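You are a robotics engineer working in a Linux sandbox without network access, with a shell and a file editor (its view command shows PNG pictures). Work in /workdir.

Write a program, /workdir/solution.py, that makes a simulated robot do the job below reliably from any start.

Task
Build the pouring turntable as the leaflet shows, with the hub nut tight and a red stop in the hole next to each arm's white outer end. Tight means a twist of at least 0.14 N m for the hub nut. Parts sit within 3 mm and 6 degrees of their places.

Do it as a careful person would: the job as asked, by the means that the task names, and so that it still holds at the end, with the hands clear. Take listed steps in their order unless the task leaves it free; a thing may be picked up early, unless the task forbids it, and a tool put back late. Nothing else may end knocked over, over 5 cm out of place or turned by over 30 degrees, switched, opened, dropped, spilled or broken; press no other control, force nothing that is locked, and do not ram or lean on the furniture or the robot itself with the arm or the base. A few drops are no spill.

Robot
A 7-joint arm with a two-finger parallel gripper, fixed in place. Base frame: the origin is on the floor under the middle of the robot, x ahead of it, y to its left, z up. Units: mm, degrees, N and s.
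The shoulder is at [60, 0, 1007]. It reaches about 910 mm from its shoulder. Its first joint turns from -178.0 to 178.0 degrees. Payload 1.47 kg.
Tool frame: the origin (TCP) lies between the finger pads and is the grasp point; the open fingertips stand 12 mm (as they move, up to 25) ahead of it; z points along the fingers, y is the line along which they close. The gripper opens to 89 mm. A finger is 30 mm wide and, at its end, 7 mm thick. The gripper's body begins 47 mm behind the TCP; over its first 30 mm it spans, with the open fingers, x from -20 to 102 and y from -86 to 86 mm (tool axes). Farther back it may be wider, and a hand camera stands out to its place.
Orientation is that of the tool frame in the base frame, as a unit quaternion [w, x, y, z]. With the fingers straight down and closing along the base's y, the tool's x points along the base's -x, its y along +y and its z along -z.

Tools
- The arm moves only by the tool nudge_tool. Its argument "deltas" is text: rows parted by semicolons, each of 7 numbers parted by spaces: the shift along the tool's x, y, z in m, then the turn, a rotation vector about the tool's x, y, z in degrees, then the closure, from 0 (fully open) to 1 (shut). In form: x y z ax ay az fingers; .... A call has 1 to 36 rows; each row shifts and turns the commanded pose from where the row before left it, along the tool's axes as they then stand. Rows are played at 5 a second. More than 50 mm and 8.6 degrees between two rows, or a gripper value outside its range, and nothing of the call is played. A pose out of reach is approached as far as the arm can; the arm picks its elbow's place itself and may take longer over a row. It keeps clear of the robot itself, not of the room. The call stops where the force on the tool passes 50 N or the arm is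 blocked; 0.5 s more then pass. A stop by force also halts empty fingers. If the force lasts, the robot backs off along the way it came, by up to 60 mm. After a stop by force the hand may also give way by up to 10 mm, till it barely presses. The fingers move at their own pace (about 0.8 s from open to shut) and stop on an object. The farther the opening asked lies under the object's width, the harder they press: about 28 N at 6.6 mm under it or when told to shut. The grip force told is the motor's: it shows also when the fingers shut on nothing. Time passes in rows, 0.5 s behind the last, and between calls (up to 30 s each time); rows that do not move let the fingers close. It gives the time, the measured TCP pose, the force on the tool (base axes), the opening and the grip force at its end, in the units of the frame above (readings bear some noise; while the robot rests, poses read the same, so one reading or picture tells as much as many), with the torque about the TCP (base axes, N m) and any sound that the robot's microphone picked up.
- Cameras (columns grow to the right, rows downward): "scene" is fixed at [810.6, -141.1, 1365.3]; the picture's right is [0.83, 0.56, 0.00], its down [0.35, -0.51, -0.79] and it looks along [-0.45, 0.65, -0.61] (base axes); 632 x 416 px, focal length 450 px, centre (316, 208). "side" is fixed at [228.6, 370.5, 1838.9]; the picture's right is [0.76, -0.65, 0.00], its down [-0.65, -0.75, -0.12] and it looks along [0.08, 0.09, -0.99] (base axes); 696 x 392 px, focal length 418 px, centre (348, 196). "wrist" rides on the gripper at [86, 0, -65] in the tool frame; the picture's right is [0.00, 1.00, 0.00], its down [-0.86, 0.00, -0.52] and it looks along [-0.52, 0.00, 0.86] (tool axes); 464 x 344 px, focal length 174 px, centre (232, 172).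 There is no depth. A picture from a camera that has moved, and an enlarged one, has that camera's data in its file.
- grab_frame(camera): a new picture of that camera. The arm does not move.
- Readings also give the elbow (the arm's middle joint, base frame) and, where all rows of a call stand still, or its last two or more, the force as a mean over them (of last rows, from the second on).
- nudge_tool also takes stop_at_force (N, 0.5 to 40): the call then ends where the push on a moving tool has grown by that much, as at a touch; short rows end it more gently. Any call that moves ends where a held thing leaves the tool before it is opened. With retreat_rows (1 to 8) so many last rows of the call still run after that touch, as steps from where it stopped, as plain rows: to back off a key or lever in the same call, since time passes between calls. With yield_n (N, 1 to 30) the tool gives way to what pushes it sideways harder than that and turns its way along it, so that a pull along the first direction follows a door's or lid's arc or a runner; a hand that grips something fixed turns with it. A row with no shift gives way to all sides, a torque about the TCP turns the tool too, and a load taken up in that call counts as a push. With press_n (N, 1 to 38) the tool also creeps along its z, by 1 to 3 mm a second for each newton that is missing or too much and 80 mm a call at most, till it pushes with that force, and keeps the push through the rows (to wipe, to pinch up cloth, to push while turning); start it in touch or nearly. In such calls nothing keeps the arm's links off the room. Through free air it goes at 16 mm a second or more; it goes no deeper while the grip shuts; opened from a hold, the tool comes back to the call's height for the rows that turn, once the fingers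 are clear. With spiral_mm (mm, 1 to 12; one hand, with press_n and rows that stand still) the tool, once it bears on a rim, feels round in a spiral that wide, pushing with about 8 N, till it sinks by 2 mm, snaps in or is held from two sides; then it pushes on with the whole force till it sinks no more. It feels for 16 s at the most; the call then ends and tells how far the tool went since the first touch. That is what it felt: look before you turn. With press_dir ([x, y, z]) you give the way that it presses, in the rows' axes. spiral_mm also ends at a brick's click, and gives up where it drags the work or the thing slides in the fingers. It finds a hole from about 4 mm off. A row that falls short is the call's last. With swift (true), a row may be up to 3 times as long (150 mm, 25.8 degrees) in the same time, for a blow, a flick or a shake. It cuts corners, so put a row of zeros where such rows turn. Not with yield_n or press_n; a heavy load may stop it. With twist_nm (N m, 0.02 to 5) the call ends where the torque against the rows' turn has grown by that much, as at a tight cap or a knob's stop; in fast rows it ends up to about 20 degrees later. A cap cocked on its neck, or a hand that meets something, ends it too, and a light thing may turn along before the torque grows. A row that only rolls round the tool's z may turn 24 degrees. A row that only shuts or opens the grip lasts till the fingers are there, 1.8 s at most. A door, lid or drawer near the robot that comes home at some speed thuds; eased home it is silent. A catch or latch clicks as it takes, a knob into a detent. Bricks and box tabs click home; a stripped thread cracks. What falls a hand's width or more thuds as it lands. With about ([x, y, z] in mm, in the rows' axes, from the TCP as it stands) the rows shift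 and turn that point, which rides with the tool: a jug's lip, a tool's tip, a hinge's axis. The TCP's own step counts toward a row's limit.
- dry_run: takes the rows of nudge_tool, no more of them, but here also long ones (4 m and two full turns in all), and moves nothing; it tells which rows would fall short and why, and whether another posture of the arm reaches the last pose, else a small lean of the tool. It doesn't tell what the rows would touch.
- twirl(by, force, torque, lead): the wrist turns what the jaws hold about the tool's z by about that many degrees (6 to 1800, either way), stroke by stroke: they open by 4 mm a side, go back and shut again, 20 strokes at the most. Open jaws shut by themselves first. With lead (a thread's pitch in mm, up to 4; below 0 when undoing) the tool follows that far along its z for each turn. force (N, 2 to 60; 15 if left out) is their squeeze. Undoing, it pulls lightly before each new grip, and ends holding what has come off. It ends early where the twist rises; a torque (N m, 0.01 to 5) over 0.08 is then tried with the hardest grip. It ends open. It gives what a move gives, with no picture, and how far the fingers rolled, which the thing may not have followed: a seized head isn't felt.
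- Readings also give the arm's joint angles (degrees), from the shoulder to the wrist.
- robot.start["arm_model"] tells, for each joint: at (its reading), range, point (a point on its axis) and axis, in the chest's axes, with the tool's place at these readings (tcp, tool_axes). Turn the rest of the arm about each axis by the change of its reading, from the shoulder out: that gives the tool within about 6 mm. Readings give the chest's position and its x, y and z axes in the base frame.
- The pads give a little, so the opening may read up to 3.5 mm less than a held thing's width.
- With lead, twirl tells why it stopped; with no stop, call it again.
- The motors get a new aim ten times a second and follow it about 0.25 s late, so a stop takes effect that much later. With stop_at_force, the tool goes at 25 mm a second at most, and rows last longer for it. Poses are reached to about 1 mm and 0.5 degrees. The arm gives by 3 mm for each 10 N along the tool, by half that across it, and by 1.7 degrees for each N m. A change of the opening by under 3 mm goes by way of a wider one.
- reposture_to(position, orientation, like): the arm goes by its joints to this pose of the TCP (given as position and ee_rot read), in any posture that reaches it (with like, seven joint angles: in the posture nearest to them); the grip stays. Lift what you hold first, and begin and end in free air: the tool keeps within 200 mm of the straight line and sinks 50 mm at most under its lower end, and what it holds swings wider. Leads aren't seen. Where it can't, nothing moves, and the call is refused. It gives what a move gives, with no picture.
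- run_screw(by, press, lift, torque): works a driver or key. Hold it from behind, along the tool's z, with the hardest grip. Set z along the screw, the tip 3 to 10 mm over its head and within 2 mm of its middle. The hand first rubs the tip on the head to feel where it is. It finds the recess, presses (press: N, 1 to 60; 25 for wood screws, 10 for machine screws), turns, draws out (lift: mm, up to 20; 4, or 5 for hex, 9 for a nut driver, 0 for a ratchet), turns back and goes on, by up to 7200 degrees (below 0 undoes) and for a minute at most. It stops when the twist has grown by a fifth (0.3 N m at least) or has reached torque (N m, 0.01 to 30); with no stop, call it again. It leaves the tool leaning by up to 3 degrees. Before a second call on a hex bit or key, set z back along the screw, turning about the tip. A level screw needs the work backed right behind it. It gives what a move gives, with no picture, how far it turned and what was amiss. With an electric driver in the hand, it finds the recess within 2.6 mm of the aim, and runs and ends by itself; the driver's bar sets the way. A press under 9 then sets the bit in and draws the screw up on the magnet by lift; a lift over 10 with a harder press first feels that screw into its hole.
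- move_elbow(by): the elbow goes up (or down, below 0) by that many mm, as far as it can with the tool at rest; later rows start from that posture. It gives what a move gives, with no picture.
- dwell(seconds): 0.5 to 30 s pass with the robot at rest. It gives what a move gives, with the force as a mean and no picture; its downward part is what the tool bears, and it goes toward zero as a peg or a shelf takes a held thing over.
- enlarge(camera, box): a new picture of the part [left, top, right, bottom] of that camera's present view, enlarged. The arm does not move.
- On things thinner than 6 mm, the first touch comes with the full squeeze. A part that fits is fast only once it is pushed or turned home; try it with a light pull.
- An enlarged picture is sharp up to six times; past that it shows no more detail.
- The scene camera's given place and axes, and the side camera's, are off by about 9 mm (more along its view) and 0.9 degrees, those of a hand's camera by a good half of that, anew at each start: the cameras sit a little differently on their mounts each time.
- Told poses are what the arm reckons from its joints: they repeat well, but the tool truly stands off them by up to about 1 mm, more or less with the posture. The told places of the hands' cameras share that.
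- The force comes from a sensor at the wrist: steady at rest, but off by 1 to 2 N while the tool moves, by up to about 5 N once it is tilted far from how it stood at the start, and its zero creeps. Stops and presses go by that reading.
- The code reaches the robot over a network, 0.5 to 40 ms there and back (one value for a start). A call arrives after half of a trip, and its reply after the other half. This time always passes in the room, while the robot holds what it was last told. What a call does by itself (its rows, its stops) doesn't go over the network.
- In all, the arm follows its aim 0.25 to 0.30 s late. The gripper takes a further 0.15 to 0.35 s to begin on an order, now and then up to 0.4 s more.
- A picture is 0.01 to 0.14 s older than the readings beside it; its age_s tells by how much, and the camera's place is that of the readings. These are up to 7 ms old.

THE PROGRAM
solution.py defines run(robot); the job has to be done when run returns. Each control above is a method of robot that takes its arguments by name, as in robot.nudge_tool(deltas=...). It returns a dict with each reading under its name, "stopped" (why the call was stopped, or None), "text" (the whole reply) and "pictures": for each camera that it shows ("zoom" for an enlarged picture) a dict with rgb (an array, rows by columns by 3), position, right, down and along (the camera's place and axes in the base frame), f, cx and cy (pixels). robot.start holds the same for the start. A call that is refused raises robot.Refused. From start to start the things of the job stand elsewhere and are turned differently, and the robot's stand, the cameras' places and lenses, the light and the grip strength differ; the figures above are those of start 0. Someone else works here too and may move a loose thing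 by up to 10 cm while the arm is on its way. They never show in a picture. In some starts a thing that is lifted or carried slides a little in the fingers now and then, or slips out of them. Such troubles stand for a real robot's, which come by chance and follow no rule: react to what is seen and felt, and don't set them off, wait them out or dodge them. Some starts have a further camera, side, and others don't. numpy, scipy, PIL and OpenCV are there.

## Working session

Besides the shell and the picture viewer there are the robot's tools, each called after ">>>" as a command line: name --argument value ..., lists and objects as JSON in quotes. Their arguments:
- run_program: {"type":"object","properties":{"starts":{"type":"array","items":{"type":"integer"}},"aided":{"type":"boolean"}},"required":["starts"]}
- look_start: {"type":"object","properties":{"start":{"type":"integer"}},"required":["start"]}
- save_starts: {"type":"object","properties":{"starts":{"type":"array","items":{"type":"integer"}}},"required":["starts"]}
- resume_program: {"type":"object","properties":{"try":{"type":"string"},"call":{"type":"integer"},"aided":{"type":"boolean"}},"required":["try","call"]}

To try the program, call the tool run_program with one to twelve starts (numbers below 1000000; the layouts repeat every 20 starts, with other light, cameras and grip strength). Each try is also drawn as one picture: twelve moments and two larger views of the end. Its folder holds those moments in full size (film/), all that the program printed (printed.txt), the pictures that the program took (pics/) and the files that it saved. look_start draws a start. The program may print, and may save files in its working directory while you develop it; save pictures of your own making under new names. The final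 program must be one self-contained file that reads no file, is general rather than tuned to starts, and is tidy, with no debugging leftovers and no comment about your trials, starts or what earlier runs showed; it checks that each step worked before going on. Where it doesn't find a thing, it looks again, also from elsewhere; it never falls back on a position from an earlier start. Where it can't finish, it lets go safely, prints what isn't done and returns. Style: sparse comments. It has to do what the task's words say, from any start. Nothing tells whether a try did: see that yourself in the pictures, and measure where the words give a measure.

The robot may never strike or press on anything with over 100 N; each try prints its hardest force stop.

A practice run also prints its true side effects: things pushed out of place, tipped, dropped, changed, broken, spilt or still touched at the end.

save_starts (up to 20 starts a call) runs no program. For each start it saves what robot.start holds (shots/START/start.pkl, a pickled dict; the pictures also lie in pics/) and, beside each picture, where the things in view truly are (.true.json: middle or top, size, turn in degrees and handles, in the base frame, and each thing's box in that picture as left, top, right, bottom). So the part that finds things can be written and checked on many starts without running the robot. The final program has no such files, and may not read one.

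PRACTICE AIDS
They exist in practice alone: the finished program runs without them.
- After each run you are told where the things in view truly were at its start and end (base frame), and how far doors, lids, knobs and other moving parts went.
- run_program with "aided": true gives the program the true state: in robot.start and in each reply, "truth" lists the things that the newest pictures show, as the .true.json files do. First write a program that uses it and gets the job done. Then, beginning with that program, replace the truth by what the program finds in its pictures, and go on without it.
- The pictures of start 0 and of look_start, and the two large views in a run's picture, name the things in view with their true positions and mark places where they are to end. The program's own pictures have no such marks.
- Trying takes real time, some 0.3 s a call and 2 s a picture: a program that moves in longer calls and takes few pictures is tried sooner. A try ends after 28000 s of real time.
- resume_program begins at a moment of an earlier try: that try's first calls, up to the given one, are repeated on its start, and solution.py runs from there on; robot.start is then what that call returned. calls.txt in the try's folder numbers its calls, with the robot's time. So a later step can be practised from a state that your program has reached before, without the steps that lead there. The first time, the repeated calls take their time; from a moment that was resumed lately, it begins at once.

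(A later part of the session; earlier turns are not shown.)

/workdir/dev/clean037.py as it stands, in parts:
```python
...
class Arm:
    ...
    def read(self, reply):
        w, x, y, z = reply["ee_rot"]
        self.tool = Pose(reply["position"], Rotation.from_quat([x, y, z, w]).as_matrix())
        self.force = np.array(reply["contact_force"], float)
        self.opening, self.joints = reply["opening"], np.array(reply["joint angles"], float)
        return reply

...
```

>>> run_program --starts '[135,215,335,415,1006,1026,1037,1012,1017,495,1000,1015]' --aided true

```text
start 135: the program ran to its end; ended at 34 s after 23 calls; force stops 0; side effects: none; picture: runs/043_start135/film.png
truly, at the start (base frame, mm): ball cage middle [712.0, 313.0, 749.0], turned 119.0 degrees; steel ball middle [558.0, 93.0, 739.0], turned 141.0 degrees; steel ball middle [634.0, 225.0, 750.0], turned -142.0 degrees; steel ball middle [639.0, 485.0, 750.0], turned -64.0 degrees; steel ball middle [530.0, 359.0, 750.0], turned 109.0 degrees; steel ball middle [547.0, 167.0, 750.0], turned -168.0 degrees; steel ball middle [499.0, 158.0, 739.0], turned -4.0 degrees; turntable platter middle [254.0, 757.0, 756.0], turned -41.0 degrees; turntable arm middle [55.0, 716.0, 747.0], turned -51.0 degrees; canvas stop middle [237.0, 419.0, 747.0], turned -160.0 degrees; turntable arm middle [119.0, 599.0, 748.0], turned 27.0 degrees; canvas stop middle [318.0, 465.0, 758.0], turned 77.0 degrees; turntable arm middle [206.0, 565.0, 748.0], turned 45.0 degrees; canvas stop middle [372.0, 397.0, 758.0], turned -94.0 degrees; turntable arm middle [210.0, 506.0, 748.0], turned 45.0 degrees; canvas stop middle [364.0, 346.0, 754.0], turned -1.0 degrees
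truly, at the end (base frame, mm): ball cage middle [712.0, 313.0, 749.0], turned 119.0 degrees; steel ball middle [558.0, 93.0, 739.0], turned 141.0 degrees; steel ball middle [634.0, 225.0, 750.0], turned -142.0 degrees; steel ball middle [639.0, 485.0, 750.0], turned -64.0 degrees; steel ball middle [530.0, 359.0, 750.0], turned 109.0 degrees; steel ball middle [547.0, 167.0, 750.0], turned -168.0 degrees; steel ball middle [499.0, 158.0, 739.0], turned -4.0 degrees; turntable platter middle [254.0, 757.0, 756.0], turned -41.0 degrees; turntable arm middle [55.0, 716.0, 747.0], turned -51.0 degrees; canvas stop middle [237.0, 419.0, 747.0], turned -160.0 degrees; turntable arm middle [119.0, 599.0, 748.0], turned 27.0 degrees; canvas stop middle [318.0, 465.0, 758.0], turned 77.0 degrees; turntable arm middle [206.0, 565.0, 748.0], turned 45.0 degrees; canvas stop middle [372.0, 397.0, 758.0], turned -94.0 degrees; turntable arm middle [210.0, 506.0, 748.0], turned 45.0 degrees; canvas stop middle [364.0, 346.0, 754.0], turned -1.0 degrees
start [  83.   61. -119.  118.   50.   99.  135.] [ 463.   -9. 1027.]
turn_shoulder [ 137.   19. -143.  122.   12.   73.  169.] -> [-18. -15.  14. 122.   4.  72. 175.] [ 463.   -9. 1027.]
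end [ 69. -11. -14. 113.  -7.  58.  13.] 23

start 215: the program ran to its end; ended at 30 s after 24 calls; force stops 0; side effects: none; picture: runs/043_start215/film.png
truly, at the start (base frame, mm): ball cage middle [712.0, 313.0, 749.0], turned 119.0 degrees; steel ball middle [558.0, 93.0, 739.0], turned 141.0 degrees; steel ball middle [634.0, 225.0, 750.0], turned -142.0 degrees; steel ball middle [639.0, 485.0, 750.0], turned -64.0 degrees; steel ball middle [530.0, 359.0, 750.0], turned 109.0 degrees; steel ball middle [547.0, 167.0, 750.0], turned -168.0 degrees; steel ball middle [499.0, 158.0, 739.0], turned -4.0 degrees; turntable platter middle [254.0, 757.0, 756.0], turned -41.0 degrees; turntable arm middle [55.0, 716.0, 747.0], turned -51.0 degrees; canvas stop middle [237.0, 419.0, 747.0], turned -160.0 degrees; turntable arm middle [119.0, 599.0, 748.0], turned 27.0 degrees; canvas stop middle [318.0, 465.0, 758.0], turned 77.0 degrees; turntable arm middle [206.0, 565.0, 748.0], turned 45.0 degrees; canvas stop middle [372.0, 397.0, 758.0], turned -94.0 degrees; turntable arm middle [210.0, 506.0, 748.0], turned 45.0 degrees; canvas stop middle [364.0, 346.0, 754.0], turned -1.0 degrees
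truly, at the end (base frame, mm): ball cage middle [712.0, 313.0, 749.0], turned 119.0 degrees; steel ball middle [558.0, 93.0, 739.0], turned 141.0 degrees; steel ball middle [634.0, 225.0, 750.0], turned -142.0 degrees; steel ball middle [639.0, 485.0, 750.0], turned -64.0 degrees; steel ball middle [530.0, 359.0, 750.0], turned 109.0 degrees; steel ball middle [547.0, 167.0, 750.0], turned -168.0 degrees; steel ball middle [499.0, 158.0, 739.0], turned -4.0 degrees; turntable platter middle [254.0, 757.0, 756.0], turned -41.0 degrees; turntable arm middle [55.0, 716.0, 747.0], turned -51.0 degrees; canvas stop middle [237.0, 419.0, 747.0], turned -160.0 degrees; turntable arm middle [119.0, 599.0, 748.0], turned 27.0 degrees; canvas stop middle [318.0, 465.0, 758.0], turned 77.0 degrees; turntable arm middle [206.0, 565.0, 748.0], turned 45.0 degrees; canvas stop middle [372.0, 397.0, 758.0], turned -94.0 degrees; turntable arm middle [210.0, 506.0, 748.0], turned 45.0 degrees; canvas stop middle [364.0, 346.0, 754.0], turned -1.0 degrees
start [  82.  -47.  -55.  128.  -37.   85. -138.] [ 424.   47. 1013.]
flipped [  81.  -46.  -55.  128.  -36.   84. -140.]
end [ 59. -11.  -5. 113.  -5.  58.  11.] 22

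start 335: the program ran to its end; ended at 28 s after 23 calls; force stops 0; side effects: none; picture: runs/043_start335/film.png
truly, at the start (base frame, mm): ball cage middle [712.0, 313.0, 749.0], turned 119.0 degrees; steel ball middle [558.0, 93.0, 739.0], turned 141.0 degrees; steel ball middle [634.0, 225.0, 750.0], turned -142.0 degrees; steel ball middle [639.0, 485.0, 750.0], turned -64.0 degrees; steel ball middle [530.0, 359.0, 750.0], turned 109.0 degrees; steel ball middle [547.0, 167.0, 750.0], turned -168.0 degrees; steel ball middle [499.0, 158.0, 739.0], turned -4.0 degrees; turntable platter middle [254.0, 757.0, 756.0], turned -41.0 degrees; turntable arm middle [55.0, 716.0, 747.0], turned -51.0 degrees; canvas stop middle [237.0, 419.0, 747.0], turned -160.0 degrees; turntable arm middle [119.0, 599.0, 748.0], turned 27.0 degrees; canvas stop middle [318.0, 465.0, 758.0], turned 77.0 degrees; turntable arm middle [206.0, 565.0, 748.0], turned 45.0 degrees; canvas stop middle [372.0, 397.0, 758.0], turned -94.0 degrees; turntable arm middle [210.0, 506.0, 748.0], turned 45.0 degrees; canvas stop middle [364.0, 346.0, 754.0], turned -1.0 degrees
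truly, at the end (base frame, mm): ball cage middle [712.0, 313.0, 749.0], turned 119.0 degrees; steel ball middle [558.0, 93.0, 739.0], turned 141.0 degrees; steel ball middle [634.0, 225.0, 750.0], turned -142.0 degrees; steel ball middle [639.0, 485.0, 750.0], turned -64.0 degrees; steel ball middle [530.0, 359.0, 750.0], turned 109.0 degrees; steel ball middle [547.0, 167.0, 750.0], turned -168.0 degrees; steel ball middle [499.0, 158.0, 739.0], turned -4.0 degrees; turntable platter middle [254.0, 757.0, 756.0], turned -41.0 degrees; turntable arm middle [55.0, 716.0, 747.0], turned -51.0 degrees; canvas stop middle [237.0, 419.0, 747.0], turned -160.0 degrees; turntable arm middle [119.0, 599.0, 748.0], turned 27.0 degrees; canvas stop middle [318.0, 465.0, 758.0], turned 77.0 degrees; turntable arm middle [206.0, 565.0, 748.0], turned 45.0 degrees; canvas stop middle [372.0, 397.0, 758.0], turned -94.0 degrees; turntable arm middle [210.0, 506.0, 748.0], turned 45.0 degrees; canvas stop middle [364.0, 346.0, 754.0], turned -1.0 degrees
start [  54.  -40.  -39.  127.  -24.   87. -156.] [ 392.   -5. 1060.]
flipped [  54.  -40.  -39.  127.  -24.   87. -156.]
end [ 61. -11.  -7. 113.  -5.  58.  11.] 23

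start 415: the program ran to its end; ended at 28 s after 23 calls; force stops 0; side effects: none; picture: runs/043_start415/film.png
truly, at the start (base frame, mm): ball cage middle [712.0, 313.0, 749.0], turned 119.0 degrees; steel ball middle [558.0, 93.0, 739.0], turned 141.0 degrees; steel ball middle [634.0, 225.0, 750.0], turned -142.0 degrees; steel ball middle [639.0, 485.0, 750.0], turned -64.0 degrees; steel ball middle [530.0, 359.0, 750.0], turned 109.0 degrees; steel ball middle [547.0, 167.0, 750.0], turned -168.0 degrees; steel ball middle [499.0, 158.0, 739.0], turned -4.0 degrees; turntable platter middle [254.0, 757.0, 756.0], turned -41.0 degrees; turntable arm middle [55.0, 716.0, 747.0], turned -51.0 degrees; canvas stop middle [237.0, 419.0, 747.0], turned -160.0 degrees; turntable arm middle [119.0, 599.0, 748.0], turned 27.0 degrees; canvas stop middle [318.0, 465.0, 758.0], turned 77.0 degrees; turntable arm middle [206.0, 565.0, 748.0], turned 45.0 degrees; canvas stop middle [372.0, 397.0, 758.0], turned -94.0 degrees; turntable arm middle [210.0, 506.0, 748.0], turned 45.0 degrees; canvas stop middle [364.0, 346.0, 754.0], turned -1.0 degrees
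truly, at the end (base frame, mm): ball cage middle [712.0, 313.0, 749.0], turned 119.0 degrees; steel ball middle [558.0, 93.0, 739.0], turned 141.0 degrees; steel ball middle [634.0, 225.0, 750.0], turned -142.0 degrees; steel ball middle [639.0, 485.0, 750.0], turned -64.0 degrees; steel ball middle [530.0, 359.0, 750.0], turned 109.0 degrees; steel ball middle [547.0, 167.0, 750.0], turned -168.0 degrees; steel ball middle [499.0, 158.0, 739.0], turned -4.0 degrees; turntable platter middle [254.0, 757.0, 756.0], turned -41.0 degrees; turntable arm middle [55.0, 716.0, 747.0], turned -51.0 degrees; canvas stop middle [237.0, 419.0, 747.0], turned -160.0 degrees; turntable arm middle [119.0, 599.0, 748.0], turned 27.0 degrees; canvas stop middle [318.0, 465.0, 758.0], turned 77.0 degrees; turntable arm middle [206.0, 565.0, 748.0], turned 45.0 degrees; canvas stop middle [372.0, 397.0, 758.0], turned -94.0 degrees; turntable arm middle [210.0, 506.0, 748.0], turned 45.0 degrees; canvas stop middle [364.0, 346.0, 754.0], turned -1.0 degrees
start [  75.  -49.  -50.  121.  -36.   94. -146.] [ 415.  -14. 1066.]
flipped [  73.  -48.  -50.  121.  -35.   94. -148.]
end [ 61. -11.  -7. 113.  -5.  58.  10.] 24

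start 1006: the program ran to its end; ended at 28 s after 23 calls; force stops 0; side effects: none; picture: runs/043_start1006/film.png
truly, at the start (base frame, mm): ball cage middle [713.0, 427.0, 749.0], turned -69.0 degrees; steel ball middle [691.0, 273.0, 750.0], turned -101.0 degrees; steel ball middle [428.0, 426.0, 750.0], turned 149.0 degrees; steel ball middle [681.0, 162.0, 750.0], turned -111.0 degrees; steel ball middle [400.0, 320.0, 739.0], turned -4.0 degrees; steel ball middle [738.0, 243.0, 750.0], turned -89.0 degrees; steel ball middle [502.0, 289.0, 750.0], turned -136.0 degrees; turntable platter middle [328.0, 765.0, 756.0], turned -46.0 degrees; turntable arm middle [159.0, 682.0, 748.0], turned 45.0 degrees; canvas stop middle [267.0, 461.0, 747.0], turned -12.0 degrees; turntable arm middle [200.0, 641.0, 748.0], turned 45.0 degrees; canvas stop middle [365.0, 419.0, 758.0], turned -114.0 degrees; turntable arm middle [241.0, 600.0, 748.0], turned 45.0 degrees; canvas stop middle [343.0, 375.0, 747.0], turned -33.0 degrees; turntable arm middle [282.0, 559.0, 748.0], turned 45.0 degrees; canvas stop middle [426.0, 369.0, 760.0], turned -45.0 degrees
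truly, at the end (base frame, mm): ball cage middle [713.0, 427.0, 749.0], turned -69.0 degrees; steel ball middle [691.0, 273.0, 750.0], turned -101.0 degrees; steel ball middle [428.0, 426.0, 750.0], turned 149.0 degrees; steel ball middle [681.0, 162.0, 750.0], turned -111.0 degrees; steel ball middle [400.0, 320.0, 739.0], turned -4.0 degrees; steel ball middle [738.0, 243.0, 750.0], turned -89.0 degrees; steel ball middle [502.0, 289.0, 750.0], turned -136.0 degrees; turntable platter middle [328.0, 765.0, 756.0], turned -46.0 degrees; turntable arm middle [159.0, 682.0, 748.0], turned 45.0 degrees; canvas stop middle [267.0, 461.0, 747.0], turned -12.0 degrees; turntable arm middle [200.0, 641.0, 748.0], turned 45.0 degrees; canvas stop middle [365.0, 419.0, 758.0], turned -114.0 degrees; turntable arm middle [241.0, 600.0, 748.0], turned 45.0 degrees; canvas stop middle [343.0, 375.0, 747.0], turned -33.0 degrees; turntable arm middle [282.0, 559.0, 748.0], turned 45.0 degrees; canvas stop middle [426.0, 369.0, 760.0], turned -45.0 degrees
start [  87.  -37.  -62.  112.  -32.   88. -147.] [ 475.   36. 1061.]
flipped [  86.  -36.  -61.  113.  -31.   87. -148.]
end [ 68.  -1. -15. 103.  -3.  59.   9.] 21

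start 1026: the program ran to its end; ended at 37 s after 25 calls; force stops 0; side effects: none; picture: runs/043_start1026/film.png
truly, at the start (base frame, mm): ball cage middle [713.0, 427.0, 749.0], turned -69.0 degrees; steel ball middle [691.0, 273.0, 750.0], turned -101.0 degrees; steel ball middle [428.0, 426.0, 750.0], turned 149.0 degrees; steel ball middle [681.0, 162.0, 750.0], turned -111.0 degrees; steel ball middle [400.0, 320.0, 739.0], turned -4.0 degrees; steel ball middle [738.0, 243.0, 750.0], turned -89.0 degrees; steel ball middle [502.0, 289.0, 750.0], turned -136.0 degrees; turntable platter middle [328.0, 765.0, 756.0], turned -46.0 degrees; turntable arm middle [159.0, 682.0, 748.0], turned 45.0 degrees; canvas stop middle [267.0, 461.0, 747.0], turned -12.0 degrees; turntable arm middle [200.0, 641.0, 748.0], turned 45.0 degrees; canvas stop middle [365.0, 419.0, 758.0], turned -114.0 degrees; turntable arm middle [241.0, 600.0, 748.0], turned 45.0 degrees; canvas stop middle [343.0, 375.0, 747.0], turned -33.0 degrees; turntable arm middle [282.0, 559.0, 748.0], turned 45.0 degrees; canvas stop middle [426.0, 369.0, 760.0], turned -45.0 degrees
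truly, at the end (base frame, mm): ball cage middle [713.0, 427.0, 749.0], turned -69.0 degrees; steel ball middle [691.0, 273.0, 750.0], turned -101.0 degrees; steel ball middle [428.0, 426.0, 750.0], turned 149.0 degrees; steel ball middle [681.0, 162.0, 750.0], turned -111.0 degrees; steel ball middle [400.0, 320.0, 739.0], turned -4.0 degrees; steel ball middle [738.0, 243.0, 750.0], turned -89.0 degrees; steel ball middle [502.0, 289.0, 750.0], turned -136.0 degrees; turntable platter middle [328.0, 765.0, 756.0], turned -46.0 degrees; turntable arm middle [159.0, 682.0, 748.0], turned 45.0 degrees; canvas stop middle [267.0, 461.0, 747.0], turned -12.0 degrees; turntable arm middle [200.0, 641.0, 748.0], turned 45.0 degrees; canvas stop middle [365.0, 419.0, 758.0], turned -114.0 degrees; turntable arm middle [241.0, 600.0, 748.0], turned 45.0 degrees; canvas stop middle [343.0, 375.0, 747.0], turned -33.0 degrees; turntable arm middle [282.0, 559.0, 748.0], turned 45.0 degrees; canvas stop middle [426.0, 369.0, 760.0], turned -45.0 degrees
start [  77.  -44.  -63.  126.  -39.   80. -150.] [454. -24. 990.]
flipped [ -89.   66.  118.  124.  -54.   97. -137.]
turn_shoulder [-138.   20.  139.  128.  -14.   68. -172.] -> [  31.  -18.  -31.  128.  -10.   67. -175.] [455. -24. 990.]
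end [ 58.  -1.  -5. 102.  -3.  59.   8.] 24

start 1037: the program ran to its end; ended at 28 s after 23 calls; force stops 0; side effects: none; picture: runs/043_start1037/film.png
truly, at the start (base frame, mm): ball cage middle [691.0, 312.0, 749.0], turned -80.0 degrees; steel ball middle [510.0, 141.0, 750.0], turned -2.0 degrees; steel ball middle [479.0, 104.0, 739.0], turned -98.0 degrees; steel ball middle [547.0, 521.0, 750.0], turned 75.0 degrees; steel ball middle [453.0, 217.0, 750.0], turned 85.0 degrees; steel ball middle [612.0, 153.0, 750.0], turned -62.0 degrees; steel ball middle [497.0, 394.0, 750.0], turned -122.0 degrees; turntable platter middle [200.0, 747.0, 756.0], turned -44.0 degrees; turntable arm middle [53.0, 647.0, 748.0], turned 45.0 degrees; canvas stop middle [191.0, 475.0, 758.0], turned -118.0 degrees; turntable arm middle [94.0, 606.0, 748.0], turned 45.0 degrees; canvas stop middle [264.0, 444.0, 758.0], turned 28.0 degrees; turntable arm middle [135.0, 565.0, 748.0], turned 45.0 degrees; canvas stop middle [324.0, 377.0, 758.0], turned 126.0 degrees; turntable arm middle [176.0, 524.0, 748.0], turned 45.0 degrees; canvas stop middle [315.0, 265.0, 747.0], turned 150.0 degrees
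truly, at the end (base frame, mm): ball cage middle [691.0, 312.0, 749.0], turned -80.0 degrees; steel ball middle [510.0, 141.0, 750.0], turned -2.0 degrees; steel ball middle [479.0, 104.0, 739.0], turned -98.0 degrees; steel ball middle [547.0, 521.0, 750.0], turned 75.0 degrees; steel ball middle [453.0, 217.0, 750.0], turned 85.0 degrees; steel ball middle [612.0, 153.0, 750.0], turned -62.0 degrees; steel ball middle [497.0, 394.0, 750.0], turned -122.0 degrees; turntable platter middle [200.0, 747.0, 756.0], turned -44.0 degrees; turntable arm middle [53.0, 647.0, 748.0], turned 45.0 degrees; canvas stop middle [191.0, 475.0, 758.0], turned -118.0 degrees; turntable arm middle [94.0, 606.0, 748.0], turned 45.0 degrees; canvas stop middle [264.0, 444.0, 758.0], turned 28.0 degrees; turntable arm middle [135.0, 565.0, 748.0], turned 45.0 degrees; canvas stop middle [324.0, 377.0, 758.0], turned 126.0 degrees; turntable arm middle [176.0, 524.0, 748.0], turned 45.0 degrees; canvas stop middle [315.0, 265.0, 747.0], turned 150.0 degrees
start [  82.  -51.  -44.  122.  -33.   98. -134.] [ 382.   54. 1084.]
flipped [  80.  -50.  -44.  123.  -32.   97. -135.]
end [ 62. -18.  -0. 120.  -7.  59.  19.] 22

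start 1012: the program ran to its end; ended at 33 s after 25 calls; force stops 0; side effects: none; picture: runs/043_start1012/film.png
truly, at the start (base frame, mm): ball cage middle [655.0, 368.0, 749.0], turned 21.0 degrees; steel ball middle [457.0, 249.0, 750.0], turned -157.0 degrees; steel ball middle [524.0, 168.0, 750.0], turned 154.0 degrees; steel ball middle [506.0, 321.0, 750.0], turned 122.0 degrees; steel ball middle [246.0, 342.0, 739.0], turned -30.0 degrees; steel ball middle [388.0, 381.0, 750.0], turned -141.0 degrees; steel ball middle [582.0, 223.0, 750.0], turned -10.0 degrees; turntable platter middle [198.0, 743.0, 756.0], turned -45.0 degrees; turntable arm middle [-32.0, 684.0, 748.0], turned 166.0 degrees; canvas stop middle [137.0, 437.0, 747.0], turned 78.0 degrees; turntable arm middle [59.0, 641.0, 748.0], turned 45.0 degrees; canvas stop middle [187.0, 387.0, 747.0], turned -120.0 degrees; turntable arm middle [100.0, 600.0, 748.0], turned 45.0 degrees; canvas stop middle [257.0, 380.0, 754.0], turned -131.0 degrees; turntable arm middle [135.0, 520.0, 748.0], turned 44.0 degrees; canvas stop middle [314.0, 364.0, 758.0], turned 54.0 degrees
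truly, at the end (base frame, mm): ball cage middle [655.0, 368.0, 749.0], turned 21.0 degrees; steel ball middle [457.0, 249.0, 750.0], turned -157.0 degrees; steel ball middle [524.0, 168.0, 750.0], turned 154.0 degrees; steel ball middle [506.0, 321.0, 750.0], turned 122.0 degrees; steel ball middle [246.0, 342.0, 739.0], turned -30.0 degrees; steel ball middle [388.0, 381.0, 750.0], turned -141.0 degrees; steel ball middle [582.0, 223.0, 750.0], turned -10.0 degrees; turntable platter middle [198.0, 743.0, 756.0], turned -45.0 degrees; turntable arm middle [-32.0, 684.0, 748.0], turned 166.0 degrees; canvas stop middle [137.0, 437.0, 747.0], turned 78.0 degrees; turntable arm middle [59.0, 641.0, 748.0], turned 45.0 degrees; canvas stop middle [187.0, 387.0, 747.0], turned -120.0 degrees; turntable arm middle [100.0, 600.0, 748.0], turned 45.0 degrees; canvas stop middle [257.0, 380.0, 754.0], turned -131.0 degrees; turntable arm middle [135.0, 520.0, 748.0], turned 44.0 degrees; canvas stop middle [314.0, 364.0, 758.0], turned 54.0 degrees
start [  44.  -10.  -10.  113.   -2.   76. -146.] [ 421.  233. 1052.]
flipped [ 152.   18. -127.  113.   14.   78. -159.]
turn_shoulder [ 166.   14. -138.  113.    9.   77. -155.] -> [  29.  -10.    4.  113.    0.   76. -148.] [ 421.  232. 1052.]
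end [ 65. -14.   3. 116.  -8.  60.  25.] 21

start 1017: the program ran to its end; ended at 29 s after 23 calls; force stops 0; side effects: none; picture: runs/043_start1017/film.png
truly, at the start (base frame, mm): ball cage middle [691.0, 312.0, 749.0], turned -80.0 degrees; steel ball middle [510.0, 141.0, 750.0], turned -2.0 degrees; steel ball middle [479.0, 104.0, 739.0], turned -98.0 degrees; steel ball middle [547.0, 520.0, 750.0], turned 75.0 degrees; steel ball middle [453.0, 217.0, 750.0], turned 85.0 degrees; steel ball middle [612.0, 153.0, 750.0], turned -62.0 degrees; steel ball middle [497.0, 394.0, 750.0], turned -122.0 degrees; turntable platter middle [200.0, 747.0, 756.0], turned -44.0 degrees; turntable arm middle [53.0, 647.0, 748.0], turned 45.0 degrees; canvas stop middle [191.0, 475.0, 758.0], turned -118.0 degrees; turntable arm middle [94.0, 606.0, 748.0], turned 45.0 degrees; canvas stop middle [264.0, 444.0, 758.0], turned 28.0 degrees; turntable arm middle [135.0, 565.0, 748.0], turned 45.0 degrees; canvas stop middle [325.0, 377.0, 758.0], turned 126.0 degrees; turntable arm middle [176.0, 524.0, 748.0], turned 45.0 degrees; canvas stop middle [315.0, 264.0, 747.0], turned 150.0 degrees
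truly, at the end (base frame, mm): ball cage middle [691.0, 312.0, 749.0], turned -80.0 degrees; steel ball middle [510.0, 141.0, 750.0], turned -2.0 degrees; steel ball middle [479.0, 104.0, 739.0], turned -98.0 degrees; steel ball middle [547.0, 520.0, 750.0], turned 75.0 degrees; steel ball middle [453.0, 217.0, 750.0], turned 85.0 degrees; steel ball middle [612.0, 153.0, 750.0], turned -62.0 degrees; steel ball middle [497.0, 394.0, 750.0], turned -122.0 degrees; turntable platter middle [200.0, 747.0, 756.0], turned -44.0 degrees; turntable arm middle [53.0, 647.0, 748.0], turned 45.0 degrees; canvas stop middle [191.0, 475.0, 758.0], turned -118.0 degrees; turntable arm middle [94.0, 606.0, 748.0], turned 45.0 degrees; canvas stop middle [264.0, 444.0, 758.0], turned 28.0 degrees; turntable arm middle [135.0, 565.0, 748.0], turned 45.0 degrees; canvas stop middle [325.0, 377.0, 758.0], turned 126.0 degrees; turntable arm middle [176.0, 524.0, 748.0], turned 45.0 degrees; canvas stop middle [315.0, 264.0, 747.0], turned 150.0 degrees
start [  26.    2.   10.  111.   -0.   67. -144.] [452. 285. 988.]
flipped [  71.    2.  -35.  112.    1.   66. -145.]
end [ 97. -22. -29. 119. -20.  62.  29.] 21

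start 495: the program ran to its end; ended at 34 s after 25 calls; force stops 0; side effects: none; picture: runs/043_start495/film.png
truly, at the start (base frame, mm): ball cage middle [712.0, 313.0, 749.0], turned 119.0 degrees; steel ball middle [558.0, 93.0, 739.0], turned 141.0 degrees; steel ball middle [634.0, 225.0, 750.0], turned -142.0 degrees; steel ball middle [639.0, 485.0, 750.0], turned -64.0 degrees; steel ball middle [530.0, 359.0, 750.0], turned 109.0 degrees; steel ball middle [547.0, 167.0, 750.0], turned -168.0 degrees; steel ball middle [499.0, 158.0, 739.0], turned -4.0 degrees; turntable platter middle [254.0, 757.0, 756.0], turned -41.0 degrees; turntable arm middle [55.0, 716.0, 747.0], turned -51.0 degrees; canvas stop middle [237.0, 419.0, 747.0], turned -160.0 degrees; turntable arm middle [119.0, 599.0, 748.0], turned 27.0 degrees; canvas stop middle [318.0, 465.0, 758.0], turned 77.0 degrees; turntable arm middle [206.0, 565.0, 748.0], turned 45.0 degrees; canvas stop middle [372.0, 397.0, 758.0], turned -94.0 degrees; turntable arm middle [210.0, 506.0, 748.0], turned 45.0 degrees; canvas stop middle [364.0, 346.0, 754.0], turned -1.0 degrees
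truly, at the end (base frame, mm): ball cage middle [712.0, 313.0, 749.0], turned 119.0 degrees; steel ball middle [558.0, 93.0, 739.0], turned 141.0 degrees; steel ball middle [634.0, 225.0, 750.0], turned -142.0 degrees; steel ball middle [639.0, 485.0, 750.0], turned -64.0 degrees; steel ball middle [530.0, 359.0, 750.0], turned 109.0 degrees; steel ball middle [547.0, 167.0, 750.0], turned -168.0 degrees; steel ball middle [499.0, 158.0, 739.0], turned -4.0 degrees; turntable platter middle [254.0, 757.0, 756.0], turned -41.0 degrees; turntable arm middle [55.0, 716.0, 747.0], turned -51.0 degrees; canvas stop middle [237.0, 419.0, 747.0], turned -160.0 degrees; turntable arm middle [119.0, 599.0, 748.0], turned 27.0 degrees; canvas stop middle [318.0, 465.0, 758.0], turned 77.0 degrees; turntable arm middle [206.0, 565.0, 748.0], turned 45.0 degrees; canvas stop middle [372.0, 397.0, 758.0], turned -94.0 degrees; turntable arm middle [210.0, 506.0, 748.0], turned 45.0 degrees; canvas stop middle [364.0, 346.0, 754.0], turned -1.0 degrees
start [  30.   -7.   -2.  109.   -0.   78. -151.] [ 451.  210. 1060.]
flipped [ 140.   16. -120.  109.   14.   79. -163.]
turn_shoulder [ 153.   11. -130.  109.    9.   78. -159.] -> [  23.   -7.    5.  109.    1.   78. -152.] [ 451.  210. 1061.]
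end [ 57. -10.  -3. 112.  -4.  58.  10.] 23

start 1000: the program ran to its end; ended at 25 s after 22 calls; force stops 0; side effects: none; picture: runs/043_start1000/film.png
truly, at the start (base frame, mm): ball cage middle [662.0, 341.0, 749.0], turned 61.0 degrees; steel ball middle [580.0, 197.0, 750.0], turned -174.0 degrees; steel ball middle [493.0, 412.0, 750.0], turned 31.0 degrees; steel ball middle [499.0, 282.0, 750.0], turned 57.0 degrees; steel ball middle [411.0, 280.0, 750.0], turned 170.0 degrees; steel ball middle [554.0, 513.0, 750.0], turned -17.0 degrees; steel ball middle [365.0, 342.0, 750.0], turned 60.0 degrees; turntable platter middle [233.0, 778.0, 756.0], turned -45.0 degrees; turntable arm middle [-34.0, 724.0, 748.0], turned 145.0 degrees; canvas stop middle [179.0, 465.0, 747.0], turned -103.0 degrees; turntable arm middle [94.0, 677.0, 748.0], turned 45.0 degrees; canvas stop middle [262.0, 511.0, 758.0], turned 12.0 degrees; turntable arm middle [113.0, 602.0, 748.0], turned -127.0 degrees; canvas stop middle [281.0, 443.0, 760.0], turned -45.0 degrees; turntable arm middle [176.0, 595.0, 748.0], turned 45.0 degrees; canvas stop middle [357.0, 434.0, 749.0], turned 135.0 degrees
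truly, at the end (base frame, mm): ball cage middle [662.0, 341.0, 749.0], turned 61.0 degrees; steel ball middle [580.0, 197.0, 750.0], turned -174.0 degrees; steel ball middle [493.0, 412.0, 750.0], turned 31.0 degrees; steel ball middle [499.0, 282.0, 750.0], turned 57.0 degrees; steel ball middle [411.0, 280.0, 750.0], turned 170.0 degrees; steel ball middle [554.0, 513.0, 750.0], turned -17.0 degrees; steel ball middle [365.0, 342.0, 750.0], turned 60.0 degrees; turntable platter middle [233.0, 778.0, 756.0], turned -45.0 degrees; turntable arm middle [-34.0, 724.0, 748.0], turned 145.0 degrees; canvas stop middle [179.0, 465.0, 747.0], turned -103.0 degrees; turntable arm middle [94.0, 677.0, 748.0], turned 45.0 degrees; canvas stop middle [262.0, 511.0, 758.0], turned 12.0 degrees; turntable arm middle [113.0, 602.0, 748.0], turned -127.0 degrees; canvas stop middle [281.0, 443.0, 760.0], turned -45.0 degrees; turntable arm middle [176.0, 595.0, 748.0], turned 45.0 degrees; canvas stop middle [357.0, 434.0, 749.0], turned 135.0 degrees
start [ 90.  -9.   1. 120.   0.  68. -89.] [  53.  430. 1004.]
flip refused it found no way there; nothing moved
flipped [ 90.  -9.   1. 120.   0.  68. -89.]
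end [ 92.  -7. -25. 108. -12.  60.  26.] 21

start 1015: the program ran to its end; ended at 36 s after 25 calls; force stops 0; side effects: none; picture: runs/043_start1015/film.png
truly, at the start (base frame, mm): ball cage middle [712.0, 313.0, 749.0], turned 119.0 degrees; steel ball middle [558.0, 93.0, 739.0], turned 141.0 degrees; steel ball middle [634.0, 225.0, 750.0], turned -142.0 degrees; steel ball middle [639.0, 485.0, 750.0], turned -64.0 degrees; steel ball middle [530.0, 359.0, 750.0], turned 109.0 degrees; steel ball middle [547.0, 167.0, 750.0], turned -168.0 degrees; steel ball middle [499.0, 158.0, 739.0], turned -4.0 degrees; turntable platter middle [254.0, 757.0, 756.0], turned -41.0 degrees; turntable arm middle [55.0, 716.0, 747.0], turned -51.0 degrees; canvas stop middle [237.0, 419.0, 747.0], turned -160.0 degrees; turntable arm middle [119.0, 599.0, 748.0], turned 27.0 degrees; canvas stop middle [318.0, 465.0, 758.0], turned 77.0 degrees; turntable arm middle [206.0, 565.0, 748.0], turned 45.0 degrees; canvas stop middle [372.0, 397.0, 758.0], turned -94.0 degrees; turntable arm middle [210.0, 506.0, 748.0], turned 45.0 degrees; canvas stop middle [364.0, 346.0, 754.0], turned -1.0 degrees
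truly, at the end (base frame, mm): ball cage middle [712.0, 313.0, 749.0], turned 119.0 degrees; steel ball middle [558.0, 93.0, 739.0], turned 141.0 degrees; steel ball middle [634.0, 225.0, 750.0], turned -142.0 degrees; steel ball middle [639.0, 485.0, 750.0], turned -64.0 degrees; steel ball middle [530.0, 359.0, 750.0], turned 109.0 degrees; steel ball middle [547.0, 167.0, 750.0], turned -168.0 degrees; steel ball middle [499.0, 158.0, 739.0], turned -4.0 degrees; turntable platter middle [254.0, 757.0, 756.0], turned -41.0 degrees; turntable arm middle [55.0, 716.0, 747.0], turned -51.0 degrees; canvas stop middle [237.0, 419.0, 747.0], turned -160.0 degrees; turntable arm middle [119.0, 599.0, 748.0], turned 27.0 degrees; canvas stop middle [318.0, 465.0, 758.0], turned 77.0 degrees; turntable arm middle [206.0, 565.0, 748.0], turned 45.0 degrees; canvas stop middle [372.0, 397.0, 758.0], turned -94.0 degrees; turntable arm middle [210.0, 506.0, 748.0], turned 45.0 degrees; canvas stop middle [364.0, 346.0, 754.0], turned -1.0 degrees
start [  50.  -24.    1.  130.    0.   75. -130.] [ 285.  272. 1033.]
flipped [ -97.   28.  154.  130.  -12.   76. -118.]
turn_shoulder [-112.   25.  166.  130.   -6.   75. -124.] -> [  51.  -24.   -1.  130.   -0.   75. -129.] [ 284.  272. 1032.]
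end [ 62. -11.  -8. 113.  -5.  58.  11.] 23
```

```bash
cd /workdir; cp dev/clean037.py solution.py; python -m pyflakes solution.py 2>/dev/null; python -c "import ast;ast.parse(open('solution.py').read())"; grep -n "print(\|open(\|pickle\|truth" solution.py
```

```text
1895:        print("Not done: %s. Still to be fitted: %s." % (trouble, ", ".join(missing)))
```

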